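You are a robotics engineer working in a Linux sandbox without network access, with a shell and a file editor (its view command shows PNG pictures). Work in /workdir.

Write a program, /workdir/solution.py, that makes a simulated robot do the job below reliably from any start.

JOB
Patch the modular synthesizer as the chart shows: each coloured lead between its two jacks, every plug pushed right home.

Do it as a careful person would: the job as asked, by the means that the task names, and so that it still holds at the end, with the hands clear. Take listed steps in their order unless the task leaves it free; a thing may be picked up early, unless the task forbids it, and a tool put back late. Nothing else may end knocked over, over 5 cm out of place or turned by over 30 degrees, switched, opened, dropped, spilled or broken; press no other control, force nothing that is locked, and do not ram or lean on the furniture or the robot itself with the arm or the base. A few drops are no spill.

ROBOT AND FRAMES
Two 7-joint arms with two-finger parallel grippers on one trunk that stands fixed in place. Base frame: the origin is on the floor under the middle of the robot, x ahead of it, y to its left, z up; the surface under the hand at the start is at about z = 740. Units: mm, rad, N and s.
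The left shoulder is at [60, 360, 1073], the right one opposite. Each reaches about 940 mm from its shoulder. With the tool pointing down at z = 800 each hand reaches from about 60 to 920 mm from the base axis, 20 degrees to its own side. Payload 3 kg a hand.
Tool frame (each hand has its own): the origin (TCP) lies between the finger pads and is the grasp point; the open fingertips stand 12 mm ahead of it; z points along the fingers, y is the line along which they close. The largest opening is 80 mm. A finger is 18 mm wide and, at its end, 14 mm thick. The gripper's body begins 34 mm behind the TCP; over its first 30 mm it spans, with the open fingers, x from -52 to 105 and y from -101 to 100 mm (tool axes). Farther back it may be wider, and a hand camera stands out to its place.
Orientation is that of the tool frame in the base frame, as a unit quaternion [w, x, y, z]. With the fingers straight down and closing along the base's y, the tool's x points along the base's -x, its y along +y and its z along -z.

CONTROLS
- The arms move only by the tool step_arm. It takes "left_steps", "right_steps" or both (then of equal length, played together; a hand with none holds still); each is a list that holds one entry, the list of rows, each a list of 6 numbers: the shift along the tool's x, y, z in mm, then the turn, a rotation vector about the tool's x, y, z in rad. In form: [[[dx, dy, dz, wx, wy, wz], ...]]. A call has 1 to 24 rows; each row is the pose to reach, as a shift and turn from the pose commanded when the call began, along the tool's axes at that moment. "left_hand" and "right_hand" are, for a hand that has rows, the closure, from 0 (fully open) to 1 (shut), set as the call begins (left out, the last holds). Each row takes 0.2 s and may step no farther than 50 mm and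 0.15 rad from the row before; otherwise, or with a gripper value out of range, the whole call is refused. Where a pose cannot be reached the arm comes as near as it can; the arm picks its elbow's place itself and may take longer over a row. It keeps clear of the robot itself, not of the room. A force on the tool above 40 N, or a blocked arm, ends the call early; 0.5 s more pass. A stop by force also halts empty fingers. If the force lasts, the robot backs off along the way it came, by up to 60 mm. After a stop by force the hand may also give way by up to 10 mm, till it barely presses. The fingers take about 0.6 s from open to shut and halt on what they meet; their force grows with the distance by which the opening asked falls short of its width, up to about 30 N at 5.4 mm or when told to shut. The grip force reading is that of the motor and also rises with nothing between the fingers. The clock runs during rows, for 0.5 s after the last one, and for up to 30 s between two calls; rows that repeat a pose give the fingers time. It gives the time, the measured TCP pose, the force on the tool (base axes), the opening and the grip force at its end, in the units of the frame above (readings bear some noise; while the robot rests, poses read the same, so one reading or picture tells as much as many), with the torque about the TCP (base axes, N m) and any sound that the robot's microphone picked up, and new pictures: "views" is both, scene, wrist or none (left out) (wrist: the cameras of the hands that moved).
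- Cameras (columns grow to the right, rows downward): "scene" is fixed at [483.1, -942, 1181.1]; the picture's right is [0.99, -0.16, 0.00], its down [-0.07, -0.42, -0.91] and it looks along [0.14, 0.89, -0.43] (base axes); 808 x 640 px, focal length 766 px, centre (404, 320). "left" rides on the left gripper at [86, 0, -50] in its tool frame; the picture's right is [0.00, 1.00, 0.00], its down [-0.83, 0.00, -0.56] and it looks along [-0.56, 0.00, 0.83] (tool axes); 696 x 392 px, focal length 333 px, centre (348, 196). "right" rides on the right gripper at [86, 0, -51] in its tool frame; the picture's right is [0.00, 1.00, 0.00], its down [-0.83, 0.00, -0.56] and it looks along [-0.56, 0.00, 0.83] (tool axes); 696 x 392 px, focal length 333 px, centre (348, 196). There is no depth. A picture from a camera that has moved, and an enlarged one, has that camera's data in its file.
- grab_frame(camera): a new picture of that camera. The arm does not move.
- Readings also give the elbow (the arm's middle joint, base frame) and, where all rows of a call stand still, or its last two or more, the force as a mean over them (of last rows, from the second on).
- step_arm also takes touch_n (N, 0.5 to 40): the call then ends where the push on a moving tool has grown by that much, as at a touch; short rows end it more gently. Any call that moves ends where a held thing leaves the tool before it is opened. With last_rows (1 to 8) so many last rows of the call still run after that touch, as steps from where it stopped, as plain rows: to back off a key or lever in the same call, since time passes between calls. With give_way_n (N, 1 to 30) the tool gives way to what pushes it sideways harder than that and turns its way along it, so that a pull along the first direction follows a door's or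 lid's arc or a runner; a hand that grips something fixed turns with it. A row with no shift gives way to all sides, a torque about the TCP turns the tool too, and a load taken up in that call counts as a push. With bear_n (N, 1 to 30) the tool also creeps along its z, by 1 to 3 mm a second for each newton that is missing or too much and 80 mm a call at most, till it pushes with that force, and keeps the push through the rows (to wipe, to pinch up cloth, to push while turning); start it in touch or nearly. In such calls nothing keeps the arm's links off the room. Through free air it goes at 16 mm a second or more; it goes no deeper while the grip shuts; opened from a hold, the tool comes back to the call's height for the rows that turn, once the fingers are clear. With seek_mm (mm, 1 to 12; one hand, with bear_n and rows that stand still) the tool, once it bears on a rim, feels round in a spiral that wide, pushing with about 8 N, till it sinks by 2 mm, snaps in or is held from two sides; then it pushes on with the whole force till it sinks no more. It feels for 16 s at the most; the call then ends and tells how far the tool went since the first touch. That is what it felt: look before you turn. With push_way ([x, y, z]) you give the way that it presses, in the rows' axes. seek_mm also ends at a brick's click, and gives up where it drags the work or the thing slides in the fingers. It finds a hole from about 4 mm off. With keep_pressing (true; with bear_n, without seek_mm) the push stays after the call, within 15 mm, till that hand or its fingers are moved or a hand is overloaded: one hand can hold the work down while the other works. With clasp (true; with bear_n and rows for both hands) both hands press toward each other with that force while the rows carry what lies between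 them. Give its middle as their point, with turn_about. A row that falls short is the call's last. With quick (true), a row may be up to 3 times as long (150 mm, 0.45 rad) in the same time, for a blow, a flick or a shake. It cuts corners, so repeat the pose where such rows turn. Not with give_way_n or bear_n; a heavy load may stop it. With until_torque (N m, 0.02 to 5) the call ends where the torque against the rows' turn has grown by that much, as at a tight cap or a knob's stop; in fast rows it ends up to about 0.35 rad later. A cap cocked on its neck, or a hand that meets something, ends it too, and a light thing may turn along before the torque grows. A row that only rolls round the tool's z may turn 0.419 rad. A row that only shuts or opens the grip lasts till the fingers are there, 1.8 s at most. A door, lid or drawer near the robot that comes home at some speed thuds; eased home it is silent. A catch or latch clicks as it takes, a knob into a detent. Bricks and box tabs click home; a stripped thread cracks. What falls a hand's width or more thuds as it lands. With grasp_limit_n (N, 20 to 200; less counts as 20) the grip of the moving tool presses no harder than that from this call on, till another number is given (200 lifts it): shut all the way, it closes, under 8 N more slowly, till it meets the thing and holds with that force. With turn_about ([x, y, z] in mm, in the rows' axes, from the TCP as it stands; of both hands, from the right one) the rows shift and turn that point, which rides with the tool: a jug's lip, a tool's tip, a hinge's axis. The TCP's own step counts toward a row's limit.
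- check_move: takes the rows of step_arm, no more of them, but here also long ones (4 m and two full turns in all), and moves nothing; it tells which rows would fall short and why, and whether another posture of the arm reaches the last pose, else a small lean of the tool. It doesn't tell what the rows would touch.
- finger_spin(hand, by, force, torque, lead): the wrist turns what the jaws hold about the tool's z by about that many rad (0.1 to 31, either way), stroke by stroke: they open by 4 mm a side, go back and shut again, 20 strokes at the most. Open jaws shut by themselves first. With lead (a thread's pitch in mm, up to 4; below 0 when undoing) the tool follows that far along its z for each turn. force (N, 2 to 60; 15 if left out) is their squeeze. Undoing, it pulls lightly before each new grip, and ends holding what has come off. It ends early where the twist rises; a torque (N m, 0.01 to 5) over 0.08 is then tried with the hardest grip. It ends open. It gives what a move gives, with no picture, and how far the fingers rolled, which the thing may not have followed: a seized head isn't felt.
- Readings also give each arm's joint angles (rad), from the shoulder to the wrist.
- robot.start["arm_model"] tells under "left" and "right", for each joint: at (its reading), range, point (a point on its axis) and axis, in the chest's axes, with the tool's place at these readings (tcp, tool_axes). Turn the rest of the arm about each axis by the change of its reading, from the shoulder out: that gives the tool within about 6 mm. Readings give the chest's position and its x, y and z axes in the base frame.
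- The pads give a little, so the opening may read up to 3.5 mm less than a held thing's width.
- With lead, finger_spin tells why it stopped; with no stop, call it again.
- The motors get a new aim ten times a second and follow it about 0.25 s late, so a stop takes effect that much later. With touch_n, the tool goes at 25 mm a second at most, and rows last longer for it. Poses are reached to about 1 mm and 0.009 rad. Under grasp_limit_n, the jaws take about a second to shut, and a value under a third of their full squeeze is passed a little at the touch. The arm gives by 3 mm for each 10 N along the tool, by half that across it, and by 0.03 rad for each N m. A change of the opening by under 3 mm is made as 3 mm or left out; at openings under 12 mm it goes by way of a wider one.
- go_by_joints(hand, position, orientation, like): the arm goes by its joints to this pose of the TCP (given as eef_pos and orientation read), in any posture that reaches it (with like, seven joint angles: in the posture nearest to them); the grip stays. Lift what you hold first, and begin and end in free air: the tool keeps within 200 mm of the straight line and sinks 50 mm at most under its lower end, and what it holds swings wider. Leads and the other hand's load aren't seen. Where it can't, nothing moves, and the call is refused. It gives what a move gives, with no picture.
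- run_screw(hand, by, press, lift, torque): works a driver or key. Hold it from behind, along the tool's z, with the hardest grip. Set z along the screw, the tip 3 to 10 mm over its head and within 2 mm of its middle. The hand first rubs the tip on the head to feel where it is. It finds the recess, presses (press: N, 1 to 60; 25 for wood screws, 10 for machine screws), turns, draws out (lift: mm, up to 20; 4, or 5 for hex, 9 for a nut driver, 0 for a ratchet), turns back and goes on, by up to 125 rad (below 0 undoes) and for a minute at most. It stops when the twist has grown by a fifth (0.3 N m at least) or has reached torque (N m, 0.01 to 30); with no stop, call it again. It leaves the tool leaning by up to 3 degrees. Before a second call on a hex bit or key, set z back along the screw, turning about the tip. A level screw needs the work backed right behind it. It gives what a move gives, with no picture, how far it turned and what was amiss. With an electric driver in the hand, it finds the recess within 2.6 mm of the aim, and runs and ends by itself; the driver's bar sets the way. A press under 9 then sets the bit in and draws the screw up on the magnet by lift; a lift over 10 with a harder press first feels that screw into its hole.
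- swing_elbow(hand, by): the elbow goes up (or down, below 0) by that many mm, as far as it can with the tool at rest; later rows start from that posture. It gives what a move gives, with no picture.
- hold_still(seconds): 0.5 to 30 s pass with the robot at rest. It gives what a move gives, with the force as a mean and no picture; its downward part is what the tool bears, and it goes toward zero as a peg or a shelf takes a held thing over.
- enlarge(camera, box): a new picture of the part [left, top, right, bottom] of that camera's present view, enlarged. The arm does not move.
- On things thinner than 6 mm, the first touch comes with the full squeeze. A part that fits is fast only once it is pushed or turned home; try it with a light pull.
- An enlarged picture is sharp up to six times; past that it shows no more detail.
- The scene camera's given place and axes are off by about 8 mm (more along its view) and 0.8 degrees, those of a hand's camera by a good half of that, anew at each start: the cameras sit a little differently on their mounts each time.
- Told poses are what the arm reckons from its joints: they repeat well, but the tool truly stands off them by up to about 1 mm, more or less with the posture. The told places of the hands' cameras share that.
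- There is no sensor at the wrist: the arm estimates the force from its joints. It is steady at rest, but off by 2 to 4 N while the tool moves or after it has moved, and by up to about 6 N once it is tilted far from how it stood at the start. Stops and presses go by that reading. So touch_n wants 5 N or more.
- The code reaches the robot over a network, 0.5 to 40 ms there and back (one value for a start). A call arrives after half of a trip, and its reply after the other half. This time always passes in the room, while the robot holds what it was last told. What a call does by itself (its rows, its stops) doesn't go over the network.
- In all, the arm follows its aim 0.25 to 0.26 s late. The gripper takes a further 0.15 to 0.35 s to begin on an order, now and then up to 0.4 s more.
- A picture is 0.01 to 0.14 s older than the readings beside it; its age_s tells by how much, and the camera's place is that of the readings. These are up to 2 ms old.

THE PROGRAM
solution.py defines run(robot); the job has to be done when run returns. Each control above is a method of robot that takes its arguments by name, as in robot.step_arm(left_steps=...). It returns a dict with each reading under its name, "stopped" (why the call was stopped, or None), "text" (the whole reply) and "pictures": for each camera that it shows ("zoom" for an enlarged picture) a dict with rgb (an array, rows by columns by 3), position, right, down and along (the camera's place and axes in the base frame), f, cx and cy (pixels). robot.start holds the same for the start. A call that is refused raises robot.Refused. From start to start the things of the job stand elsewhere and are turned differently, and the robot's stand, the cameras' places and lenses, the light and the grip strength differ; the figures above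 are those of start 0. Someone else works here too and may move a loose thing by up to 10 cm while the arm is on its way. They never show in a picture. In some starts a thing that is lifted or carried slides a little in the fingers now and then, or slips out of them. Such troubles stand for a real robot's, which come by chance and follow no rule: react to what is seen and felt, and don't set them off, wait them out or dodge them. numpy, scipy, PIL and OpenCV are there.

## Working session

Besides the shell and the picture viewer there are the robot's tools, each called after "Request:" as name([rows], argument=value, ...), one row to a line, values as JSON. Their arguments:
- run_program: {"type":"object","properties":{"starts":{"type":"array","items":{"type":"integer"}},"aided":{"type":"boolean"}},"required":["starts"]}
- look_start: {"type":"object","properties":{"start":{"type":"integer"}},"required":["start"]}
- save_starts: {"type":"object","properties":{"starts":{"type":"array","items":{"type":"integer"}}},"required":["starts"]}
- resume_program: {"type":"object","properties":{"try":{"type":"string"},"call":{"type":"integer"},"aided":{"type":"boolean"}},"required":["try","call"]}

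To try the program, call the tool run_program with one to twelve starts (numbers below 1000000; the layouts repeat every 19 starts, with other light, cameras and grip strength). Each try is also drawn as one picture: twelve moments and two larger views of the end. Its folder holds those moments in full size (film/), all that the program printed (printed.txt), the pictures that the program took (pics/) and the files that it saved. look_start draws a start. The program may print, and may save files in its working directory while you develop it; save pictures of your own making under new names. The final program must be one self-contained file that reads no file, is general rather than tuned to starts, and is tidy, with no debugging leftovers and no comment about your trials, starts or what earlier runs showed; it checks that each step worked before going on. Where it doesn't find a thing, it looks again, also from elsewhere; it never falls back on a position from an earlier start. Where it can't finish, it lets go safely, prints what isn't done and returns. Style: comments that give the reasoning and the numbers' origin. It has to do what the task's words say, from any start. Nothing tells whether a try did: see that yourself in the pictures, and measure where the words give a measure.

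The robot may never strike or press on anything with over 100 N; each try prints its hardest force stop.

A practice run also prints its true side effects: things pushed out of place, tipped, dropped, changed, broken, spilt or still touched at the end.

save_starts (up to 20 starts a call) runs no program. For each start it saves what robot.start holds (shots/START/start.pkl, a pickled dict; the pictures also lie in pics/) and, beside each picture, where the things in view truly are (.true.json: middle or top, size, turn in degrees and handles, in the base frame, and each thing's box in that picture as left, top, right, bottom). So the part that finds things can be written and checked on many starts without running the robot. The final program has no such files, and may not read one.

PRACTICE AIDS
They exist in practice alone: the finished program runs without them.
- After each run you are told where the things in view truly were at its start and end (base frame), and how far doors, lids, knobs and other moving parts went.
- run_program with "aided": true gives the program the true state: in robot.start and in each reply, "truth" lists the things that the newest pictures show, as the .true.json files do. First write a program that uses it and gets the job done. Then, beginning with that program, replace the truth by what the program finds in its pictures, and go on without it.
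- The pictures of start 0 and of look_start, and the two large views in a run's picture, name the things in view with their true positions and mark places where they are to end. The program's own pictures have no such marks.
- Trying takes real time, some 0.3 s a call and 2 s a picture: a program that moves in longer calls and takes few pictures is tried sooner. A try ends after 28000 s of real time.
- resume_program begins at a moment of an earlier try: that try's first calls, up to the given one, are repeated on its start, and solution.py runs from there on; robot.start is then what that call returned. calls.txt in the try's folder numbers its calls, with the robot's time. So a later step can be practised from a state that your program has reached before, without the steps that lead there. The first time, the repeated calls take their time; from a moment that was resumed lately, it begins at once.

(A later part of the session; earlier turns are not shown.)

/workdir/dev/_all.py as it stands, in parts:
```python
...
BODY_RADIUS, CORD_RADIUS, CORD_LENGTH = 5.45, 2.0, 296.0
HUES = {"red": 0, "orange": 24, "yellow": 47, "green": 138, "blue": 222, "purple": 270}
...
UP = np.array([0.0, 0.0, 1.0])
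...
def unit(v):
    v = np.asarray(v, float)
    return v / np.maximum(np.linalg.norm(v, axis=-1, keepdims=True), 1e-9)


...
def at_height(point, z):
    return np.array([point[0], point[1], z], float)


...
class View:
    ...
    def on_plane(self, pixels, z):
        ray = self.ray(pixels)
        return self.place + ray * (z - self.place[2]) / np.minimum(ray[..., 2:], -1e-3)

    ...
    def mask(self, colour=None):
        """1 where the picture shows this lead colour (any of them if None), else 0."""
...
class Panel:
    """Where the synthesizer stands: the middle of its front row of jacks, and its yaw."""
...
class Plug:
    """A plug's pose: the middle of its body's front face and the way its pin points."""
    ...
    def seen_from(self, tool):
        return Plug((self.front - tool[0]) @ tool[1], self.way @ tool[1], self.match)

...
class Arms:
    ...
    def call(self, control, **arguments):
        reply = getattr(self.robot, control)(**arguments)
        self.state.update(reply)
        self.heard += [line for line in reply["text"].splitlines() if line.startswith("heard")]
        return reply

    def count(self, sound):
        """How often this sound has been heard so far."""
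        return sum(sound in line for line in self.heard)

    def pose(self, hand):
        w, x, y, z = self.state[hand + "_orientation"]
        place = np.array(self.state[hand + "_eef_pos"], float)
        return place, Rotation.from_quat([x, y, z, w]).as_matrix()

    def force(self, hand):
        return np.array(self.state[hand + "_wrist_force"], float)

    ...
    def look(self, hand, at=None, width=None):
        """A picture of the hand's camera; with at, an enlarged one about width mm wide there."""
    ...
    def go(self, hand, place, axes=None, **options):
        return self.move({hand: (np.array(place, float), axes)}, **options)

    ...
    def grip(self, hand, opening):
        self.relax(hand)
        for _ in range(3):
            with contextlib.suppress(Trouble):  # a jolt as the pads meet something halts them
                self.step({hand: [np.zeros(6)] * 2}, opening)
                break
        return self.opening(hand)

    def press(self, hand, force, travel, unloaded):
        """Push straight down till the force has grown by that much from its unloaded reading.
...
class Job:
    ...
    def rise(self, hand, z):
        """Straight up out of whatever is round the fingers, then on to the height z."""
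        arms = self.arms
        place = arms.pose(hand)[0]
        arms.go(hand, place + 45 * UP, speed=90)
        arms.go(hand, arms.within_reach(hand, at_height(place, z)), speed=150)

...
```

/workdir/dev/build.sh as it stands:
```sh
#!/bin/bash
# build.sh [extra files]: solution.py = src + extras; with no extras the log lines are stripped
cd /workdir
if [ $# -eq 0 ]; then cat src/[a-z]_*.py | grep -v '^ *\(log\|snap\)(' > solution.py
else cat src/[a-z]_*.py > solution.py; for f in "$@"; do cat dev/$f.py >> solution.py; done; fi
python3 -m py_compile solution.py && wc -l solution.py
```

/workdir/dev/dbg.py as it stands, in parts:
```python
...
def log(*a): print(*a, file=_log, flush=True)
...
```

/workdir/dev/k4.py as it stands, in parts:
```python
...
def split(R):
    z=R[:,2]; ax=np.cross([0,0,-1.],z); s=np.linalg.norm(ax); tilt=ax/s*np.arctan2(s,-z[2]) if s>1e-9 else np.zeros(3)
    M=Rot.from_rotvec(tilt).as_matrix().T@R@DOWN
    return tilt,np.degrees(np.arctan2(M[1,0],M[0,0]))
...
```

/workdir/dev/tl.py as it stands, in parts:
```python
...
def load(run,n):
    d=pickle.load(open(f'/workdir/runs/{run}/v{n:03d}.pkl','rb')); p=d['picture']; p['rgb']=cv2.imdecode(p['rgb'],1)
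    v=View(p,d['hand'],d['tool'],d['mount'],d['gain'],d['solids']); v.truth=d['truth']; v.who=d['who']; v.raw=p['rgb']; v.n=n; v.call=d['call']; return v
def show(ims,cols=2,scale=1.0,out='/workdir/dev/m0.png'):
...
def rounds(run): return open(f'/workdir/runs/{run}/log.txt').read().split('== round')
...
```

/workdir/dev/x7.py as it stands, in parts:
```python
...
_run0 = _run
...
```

View /workdir/dev/m0.png

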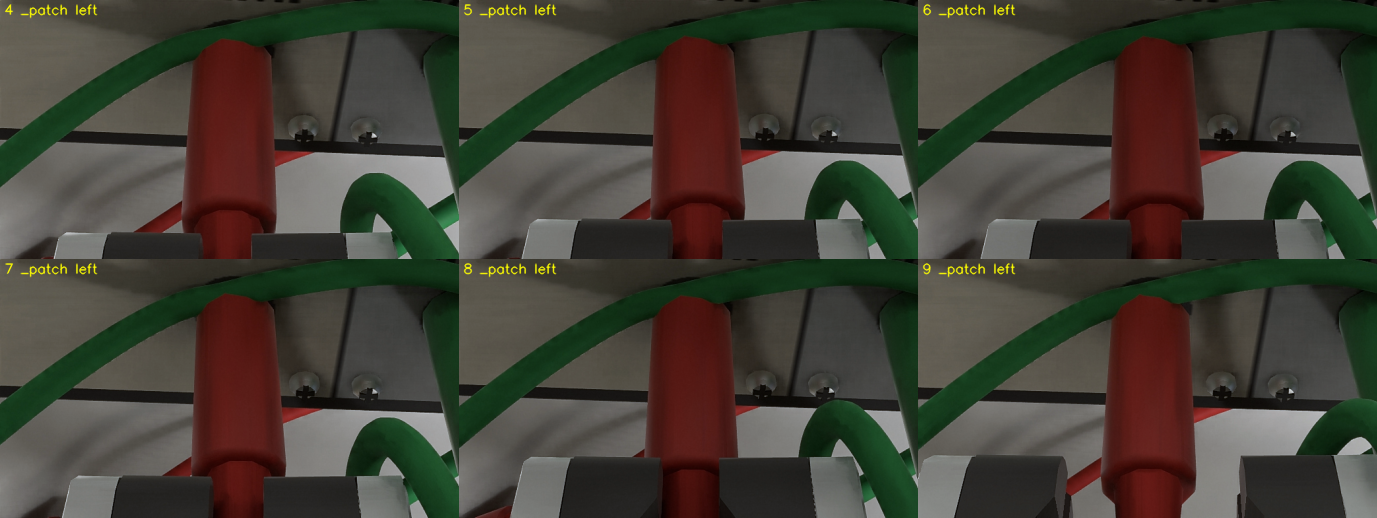

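```bash
cd /workdir/dev; cat > t24.py <<'E'
from tl import *
rows=[]
for f in sorted(sum([glob.glob(f'/workdir/runs/{p}_start*/log.txt') for p in sys.argv[1:]],[])):
    run=f.split('/')[3]
    for r,txt in enumerate(rounds(run)):
        vs=[int(x) for x in re.findall(r'v(\d+) \w+ insert',txt)]
        m=re.search(r'    insert (\w+) (\d+) snap',txt)
        if len(vs)<3 or not m: continue
        d=pickle.load(open(f'/workdir/runs/{run}/v{vs[1]:03d}.pkl','rb')); v=load(run,vs[1]); panel=Panel(*d['panel']); j=panel.jacks[int(m[2])]
        best=99
        for c in HUES:
            if c==m[1]: continue
            px=np.argwhere(v.mask(c))[:,::-1]
            if len(px)<30: continue
            g=np.sort(np.linalg.norm((v.on_plane(px,panel.z+2)-j)[:,:2],axis=1))
            best=min(best,g[25])
        ok=re.search(r'NOTE pressed (\w+)',txt); n=len(re.findall(r'    insert \w+ \d+ snap',txt))
        rows.append((best,run,r,vs[1],m[1],m[2],ok and ok[1],n))
rows.sort()
print(len(rows))
for x in rows:
    if x[0]<9 or x[6]!='True': print('%.1f'%x[0],*x[1:])
pickle.dump(rows,open('/tmp/rows.pkl','wb'))
E
python3 t24.py 020 024
```

```text
283
0.6 024_start18 16 143 orange 7 True 1
0.6 020_start9 6 71 blue 12 True 1
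0.6 020_start19 10 97 red 5 True 1
0.6 020_start8 9 108 purple 11 True 1
0.8 020_start21 13 120 red 10 True 1
1.0 024_start31 9 98 red 5 True 1
1.3 020_start7 6 73 blue 12 True 1
1.4 024_start11 10 93 purple 11 True 1
2.0 024_start21 8 95 red 10 True 1
2.1 024_start4 6 76 red 10 False 1
2.9 024_start48 11 113 purple 11 True 1
3.3 024_start36 7 87 red 5 True 1
3.9 020_start19 11 102 red 5 True 1
4.6 024_start28 6 77 blue 12 True 1
5.1 024_start15 13 129 yellow 3 True 1
5.1 020_start19 23 199 purple 11 True 1
5.9 020_start33 7 85 red 5 True 1
6.0 020_start4 5 57 blue 12 True 1
6.1 024_start26 15 143 orange 7 True 1
6.2 024_start48 12 122 purple 8 True 1
7.0 020_start21 11 102 blue 12 True 1
7.5 024_start28 7 86 red 5 True 1
7.8 024_start21 14 141 yellow 3 True 1
7.8 024_start48 9 100 orange 7 True 1
7.8 024_start4 13 142 yellow 3 True 1
8.0 020_start1 8 94 purple 8 True 1
8.0 024_start48 5 62 red 5 False 1
8.2 020_start13 16 153 orange 7 True 1
8.3 024_start31 6 71 blue 12 True 1
8.8 020_start1 5 68 red 5 True 1
24.5 020_start25 16 173 orange 13 None 4
24.6 024_start16 8 93 red 10 False 1
39.0 024_start4 3 44 blue 15 False 1
48.5 024_start16 2 35 green 6 False 1
51.7 020_start4 13 131 yellow 2 False 1
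99.0 020_start21 6 56 purple 11 None 4
99.0 020_start33 4 52 green 6 False 1
99.0 020_start4 6 66 red 5 False 1
99.0 024_start28 4 53 green 6 False 1
```

```bash
cd /workdir/dev; python3 -c "
from tl import *
L=[('024_start48',62),('024_start48',63),('024_start4',76),('024_start4',77),('024_start18',143),('020_start9',71),('020_start19',97),('020_start8',108),('020_start21',120),('024_start31',98),('020_start7',73),('024_start11',93)]
show([load(*a) for a in L],cols=3,scale=0.66)
"
```

```text
(no output)
```

View /workdir/dev/m0.png

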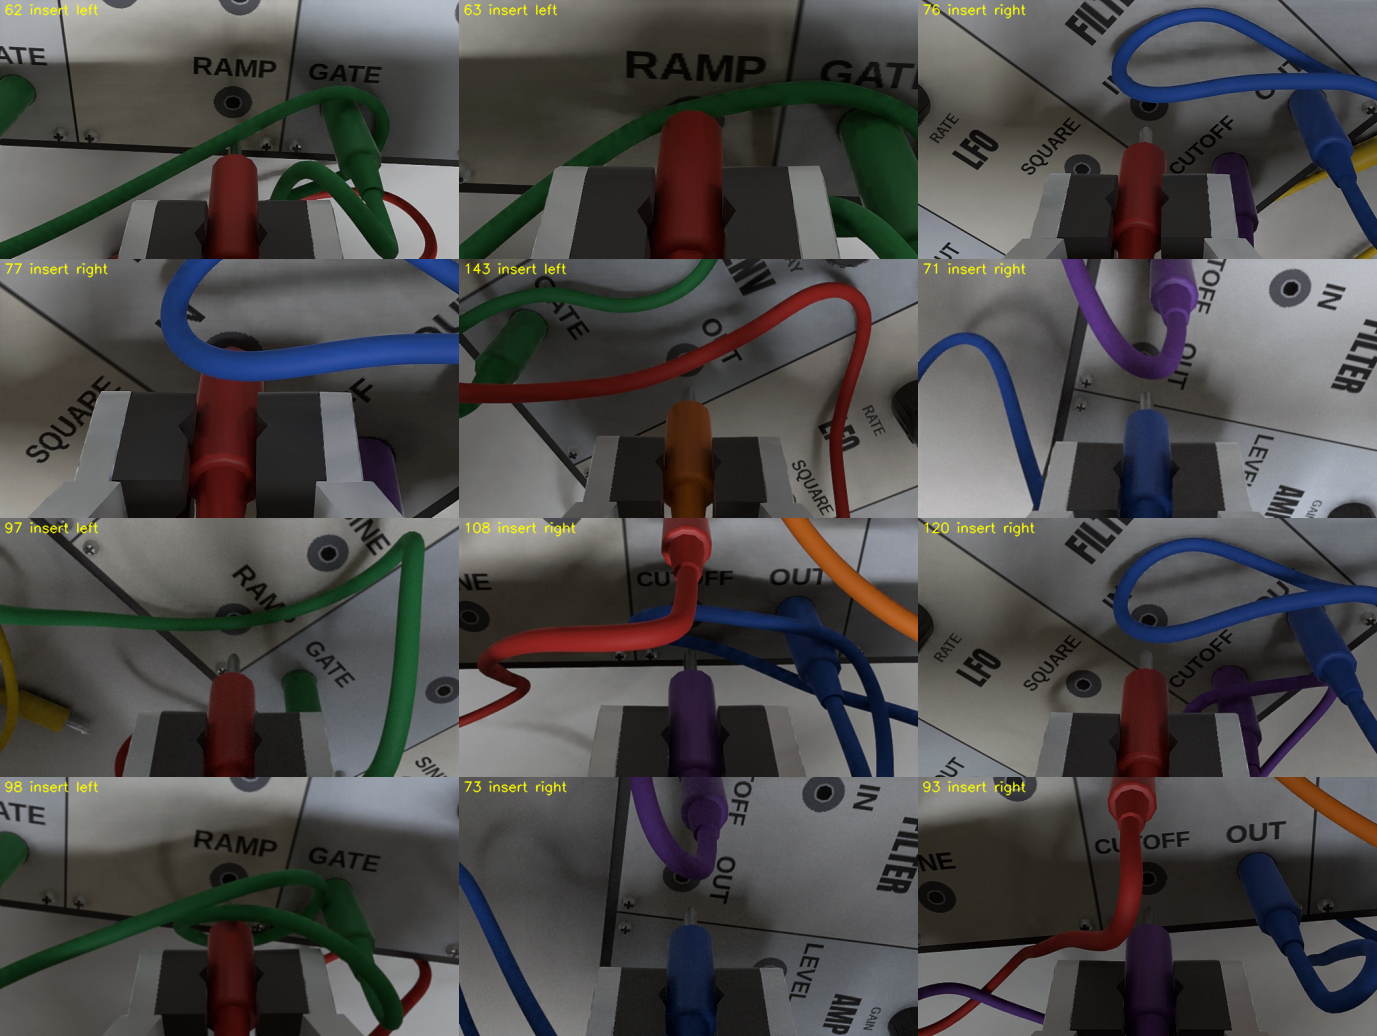

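```bash
cd /workdir; cat > dev/x8.py <<'E'
def _run(robot):
    global STATE, START
    STATE, START = "/workdir/runs/024_start48/state0247.pkl", "/workdir/shots/10/start.pkl"
    _run0(robot)
def _patch(self):
    arms, hand, colour, jack = self.arms, "left", "red", 5
    target = self.panel.jacks[jack]
    now = arms.pose(hand)[1]
    held = Plug(target + 4.8 * UP, -UP).seen_from(arms.pose(hand))
    view = arms.look(hand, target + 10 * UP, 80)
    pts = np.vstack([view.on_plane(np.argwhere(view.mask(c))[:, ::-1], target[2] + CORD_RADIUS) for c in HUES if c != colour]) - target
    near = pts[np.linalg.norm(pts[:, :2], axis=1) < 10]
    way = unit(at_height(near.mean(0), 0)); log("near", len(near), near.mean(0))
    for length in (15, 28):
        p = target + 1.5 * UP - now @ held.tip
        arms.go(hand, p, speed=30)
        arms.look(hand, target + 10 * UP, 110)
        arms.go(hand, p + length * way, speed=25, touch_n=7)
        arms.look(hand, target + 10 * UP, 110)
        arms.go(hand, p, speed=25)
        arms.look(hand, target + 10 * UP, 110)
        arms.go(hand, p + 1.5 * UP, speed=25)
        arms.call("step_arm", **{hand + "_steps": [[[0.0] * 6] * 4]}, bear_n=12, seek_mm=4, push_way=(-UP @ now).tolist())
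        arms.look(hand, target + 10 * UP, 110)
        arms.press(hand, 24, 8, arms.force(hand))
        if arms.count("snap"): break
    arms.grip(hand, 19)
    self.rise(hand, self.panel.z + 195)
Job.patch = _patch
E
dev/build.sh dbg x6 x7 x8; sed -n '285,289p' runs/024_start48/calls.txt; grep -B2 "check 5" runs/024_start48/log.txt | tail -3
```

```text
2021 solution.py
285 486.1 s step_arm
286 496.2 s step_arm
287 496.2 s enlarge
288 497.4 s step_arm
289 498.4 s step_arm
    v431 right check_plugs f=333
    v432 left check_plugs f=1537
    check 5 red 0.74 [-0.   0.  -0.7] 1.0
```

Request:
resume_program(try="024_start48", call=287)

```text
start 48: the program ran to its end; ended at 551 s after 47 calls; force stops 0; side effects: none; picture: runs/034_start48/film.png
truly, at the start (base frame, mm): blue patch lead middle [749.0, 422.0, 743.0]; blue plug middle [662.0, 472.0, 746.0], turned 71.0 degrees; blue plug middle [649.0, 436.0, 746.0], turned 71.0 degrees; yellow patch lead middle [613.0, 264.0, 743.0]; yellow plug middle [513.0, 254.0, 746.0], turned 106.0 degrees; yellow plug middle [523.0, 218.0, 746.0], turned 106.0 degrees; purple patch lead middle [825.0, 284.0, 743.0]; purple plug middle [725.0, 285.0, 746.0], turned 100.0 degrees; purple plug middle [731.0, 247.0, 746.0], turned 100.0 degrees; green patch lead middle [639.0, -207.0, 743.0]; green plug middle [541.0, -228.0, 746.0], turned 113.0 degrees; green plug middle [556.0, -263.0, 746.0], turned 113.0 degrees; orange patch lead middle [867.0, -380.0, 743.0]; orange plug middle [779.0, -333.0, 746.0], turned 73.0 degrees; orange plug middle [768.0, -370.0, 746.0], turned 73.0 degrees; red patch lead middle [770.0, -418.0, 743.0]
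truly, at the end (base frame, mm): blue patch lead middle [704.0, -148.0, 806.0]; blue plug middle [728.0, -120.0, 803.0], turned -62.0 degrees; blue plug middle [724.0, -188.0, 803.0], turned -102.0 degrees; yellow patch lead middle [613.0, 264.0, 743.0]; yellow plug middle [513.0, 254.0, 746.0], turned 106.0 degrees; yellow plug middle [523.0, 218.0, 746.0], turned 106.0 degrees; purple plug middle [725.0, 285.0, 746.0], turned 100.0 degrees; purple plug middle [731.0, 247.0, 746.0], turned 100.0 degrees; green patch lead middle [737.0, 79.0, 818.0]; green plug middle [747.0, 151.0, 803.0], turned -65.0 degrees; green plug middle [740.0, 49.0, 803.0], turned -157.0 degrees; orange patch lead middle [867.0, -380.0, 743.0]; orange plug middle [779.0, -333.0, 746.0], turned 73.0 degrees; orange plug middle [768.0, -370.0, 746.0], turned 73.0 degrees; red patch lead middle [686.0, 64.0, 784.0]; red plug middle [742.0, 83.0, 805.0], turned -78.0 degrees
seated 4
```

```bash
cd /workdir; cut -c1-200 runs/034_start48/log.txt | sed -e 's/q=\[[^]]*\]*//' | grep -v " v0" | sed -n 1,45p; cd dev; python3 -c "
from tl import *
import glob
n=len(glob.glob('/workdir/runs/034_start48/v*.pkl'))
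show([load('034_start48',k) for k in range(4,n)]+[load('024_start48',432)],cols=3,scale=0.66)
"
```

```text
near 3826 [3.6 0.8 2. ]
    c5 t=499.1 _patch L p=[744.   84.  831.5] F=[-1.1  0.2  2.1] op=10.5  ey=318   
    c7 t=500.7 _patch L p=[757.1  86.8 831. ] F=[-2.2  0.3  2.1] op=10.5  ey=316 {'touch_n': 7}  
    c9 t=502.3 _patch L p=[743.3  84.6 832. ] F=[0.  2.3 0.8] op=10.5  ey=318   
    c11 t=503.1 _patch L p=[743.2  83.5 832.9] F=[0.3 2.5 0.4] op=10.5  ey=318   
    c12 t=510.1 _patch L p=[741.5  84.5 821.5] F=[ 1.2  0.3 -0.5] op=10.5  ey=319 {'bear_n': 12, 'seek_mm': 4} ['the left tool went since the first touch: [-2.5, 
    c14 t=511.1 press L p=[741.6  84.3 821.5] F=[-2.4  2.2  6.6] op=10.5  ey=319   
    c15 t=512.0 press L p=[741.5  84.4 821.5] F=[-1.6  0.9  9.5] op=10.5  ey=320   
    c16 t=513.0 press L p=[741.6  84.4 821.5] F=[-2.2  1.1 11.1] op=10.5  ey=320   
    c17 t=513.9 press L p=[741.5  84.4 821. ] F=[-0.3  1.1 13.3] op=10.5  ey=320   
    c18 t=514.8 press L p=[741.3  84.2 820.9] F=[ 2.2  0.7 15.3] op=10.5  ey=320   
    c19 t=515.7 press L p=[741.4  84.2 819.9] F=[-0.4  1.8 15.9] op=10.5  ey=320   
    c20 t=516.7 press L p=[741.2  84.2 819.8] F=[ 0.8  1.6 18.6] op=10.2  ey=320   
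    c21 t=517.6 press L p=[741.2  84.2 819.7] F=[ 0.4  0.4 20. ] op=10.2  ey=320   
    c22 t=518.5 press L p=[741.2  84.1 819.2] F=[-0.7  0.7 23.1] op=10.5  ey=320   
    c23 t=519.5 press L p=[741.2  84.  819. ] F=[-1.8  1.1 25.3] op=10.5  ey=320   
    c24 t=520.4 relax L p=[741.3  83.8 819.1] F=[0.2 0.9 0.4] op=10.5  ey=319   
    c25 t=521.9 _patch L p=[743.2  83.9 831.4] F=[-1.5  1.6  1.5] op=10.5  ey=320   
    c27 t=524.1 _patch L p=[770.3  90.4 831.5] F=[-2.6  1.9  2.2] op=10.5  ey=317 {'touch_n': 7}  
    c29 t=526.3 _patch L p=[742.8  83.3 831.8] F=[-0.5  1.9 -0.5] op=10.5  ey=320   
    c31 t=527.1 _patch L p=[743.   84.1 832.8] F=[-0.7  1.9 -0.6] op=10.5  ey=320   
    c32 t=536.4 _patch L p=[740.9  82.7 820.5] F=[-1.   1.8  2.6] op=10.5  ey=316 {'bear_n': 12, 'seek_mm': 4} ['the left tool went since the first touch: [-2.0, 
    c34 t=537.4 press L p=[740.9  82.7 820.5] F=[-3.1  3.1  8.7] op=10.5  ey=316   
    c35 t=538.3 press L p=[741.2  82.7 820.5] F=[-3.4  3.6 11.8] op=10.5  ey=316   
    c36 t=539.3 press L p=[741.2  82.7 820.3] F=[-3.   3.8 14.6] op=10.5  ey=316   
    c37 t=540.2 press L p=[741.5  82.8 820.3] F=[-3.5  2.7 15.3] op=10.5  ey=316   
    c38 t=541.1 press L p=[741.3  82.8 820.2] F=[-2.4  2.4 17.4] op=10.5  ey=316   
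    c39 t=542.0 press L p=[741.2  83.  819.6] F=[-3.4  2.8 20.4] op=10.5  ey=316   
    c40 t=543.0 press L p=[741.   83.1 819.2] F=[-1.6  2.2 21.7] op=10.5  ey=316   
    c41 t=543.9 press L p=[741.1  83.  818.8] F=[-1.6  2.4 23.5] op=10.5  ey=316   
    c42 t=544.9 press L p=[741.1  82.9 818.6] F=[-2.4  2.7 25.6] op=10.5  ey=316   
    c43 t=545.8 press L p=[741.1  82.8 818.4] F=[-3.3  3.2 27. ] op=10.5  ey=316   
    c44 t=546.7 relax L p=[741.3  82.7 818.7] F=[-0.5  2.2  2.1] op=10.5  ey=315   
    c45 t=547.9 _patch L p=[741.3  82.9 818.8] F=[-0.3  2.6  2.1] op=19.2  ey=316 {'left_hand': 0.76}  
    c46 t=549.4 rise L p=[741.7  82.4 862.8] F=[-1.9  1.2  2.1] op=19.5  ey=320   
    c47 t=551.3 rise L p=[741.1  82.9 987.9] F=[-2.7  1.7  1. ] op=19.5  ey=326   
END seated [1, 6, 12, 15] real 283 s
```

View /workdir/dev/m0.png

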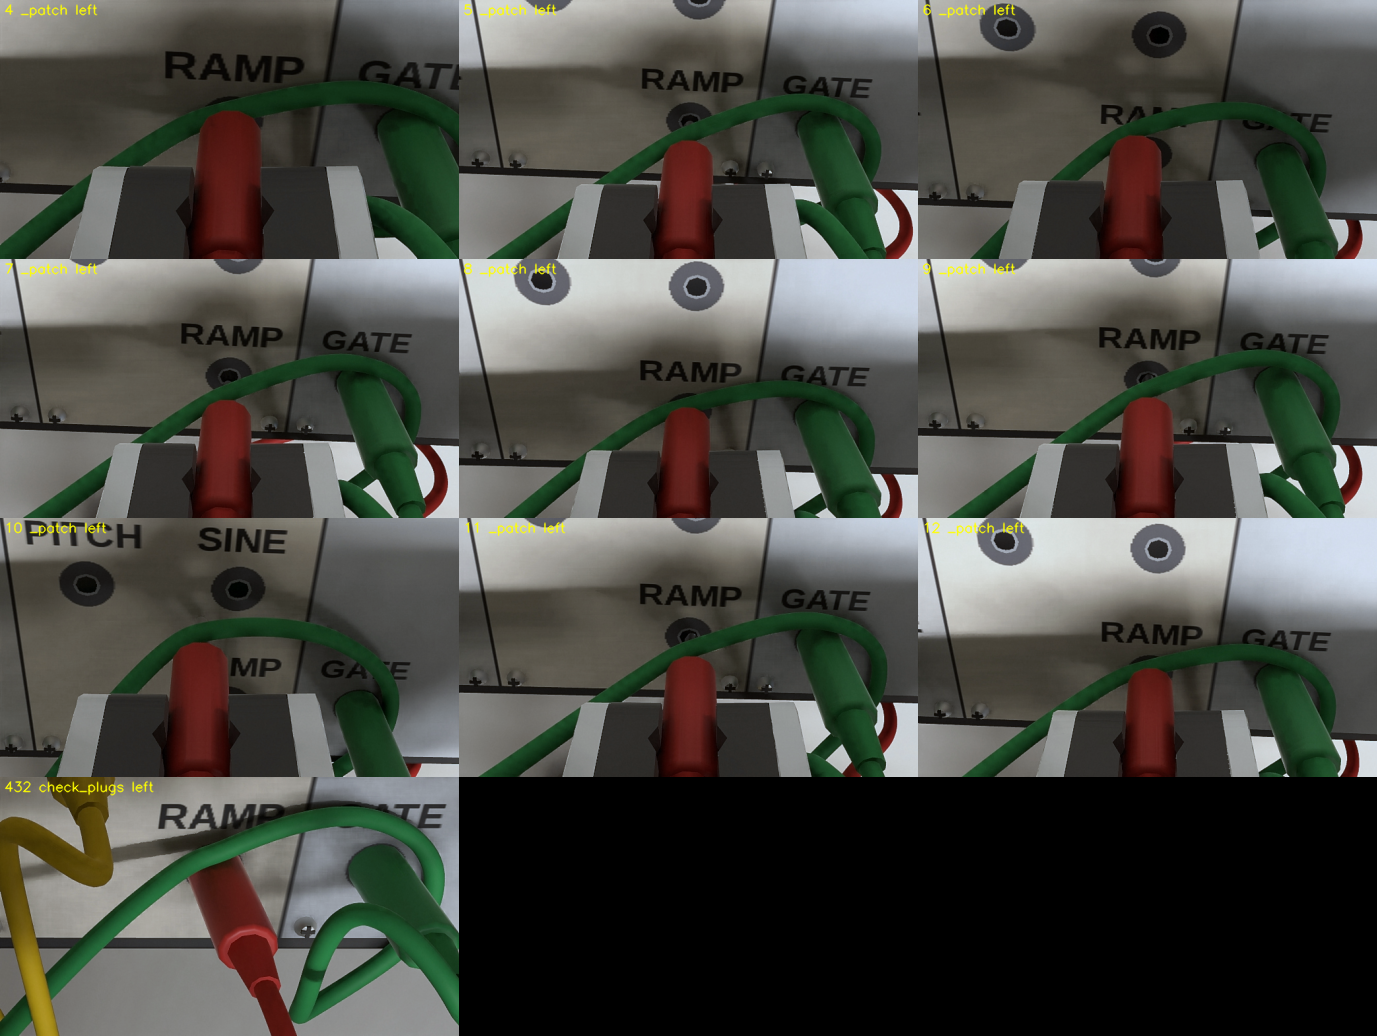

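```bash
cd /workdir; ls; ls src dev; wc -l src/*; cat dev/build.sh
```

```text
__pycache__
dev
pics
runs
shots
solution.py
src
start0
dev:
_all.py
a.png
b.png
ba0.py
build.sh
cal008.pkl
col.py
dbg.py
e1.py
e2.py
e3.py
e4.py
e40.py
e41.py
e42.py
e5.py
ed.py
ed1.py
ed2.py
ed3.py
ed4.py
ed5.py
ed6.py
ed7.py
ed8.py
f.sh
k1.py
k2.py
k3.py
k4.py
kin.py
land017.txt
land020.txt
lib0.py
m0.png
m1.png
m2.png
m3.png
m4.png
mont.py
rng.py
rp.py
s0.txt
s1.txt
src_017
src_020
src_023
src_024
sum.py
t1.py
t10.py
t11.py
t12.py
t13.py
t14.py
t15.py
t16.py
t17.py
t18.py
t19.py
t2.py
t20.py
t21.py
t22.py
t23.py
t24.py
t3.py
t4.py
t5.py
t6.py
t7.py
t8.py
t9.py
tl.py
x1.py
x2.py
x3.py
x4.py
x5.py
x6.py
x7.py
x8.py

src:
a_head.py
b_view.py
c_panel.py
d_chart.py
e_plug.py
f_hands.py
g_scene.py
h_job.py
   87 src/a_head.py
   91 src/b_view.py
  172 src/c_panel.py
   67 src/d_chart.py
  186 src/e_plug.py
  256 src/f_hands.py
  140 src/g_scene.py
  893 src/h_job.py
 1892 total
#!/bin/bash
# build.sh [extra files]: solution.py = src + extras; with no extras the log lines are stripped
cd /workdir
if [ $# -eq 0 ]; then cat src/[a-z]_*.py | grep -v '^ *\(log\|snap\)(' > solution.py
else cat src/[a-z]_*.py > solution.py; for f in "$@"; do cat dev/$f.py >> solution.py; done; fi
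python3 -m py_compile solution.py && wc -l solution.py
```

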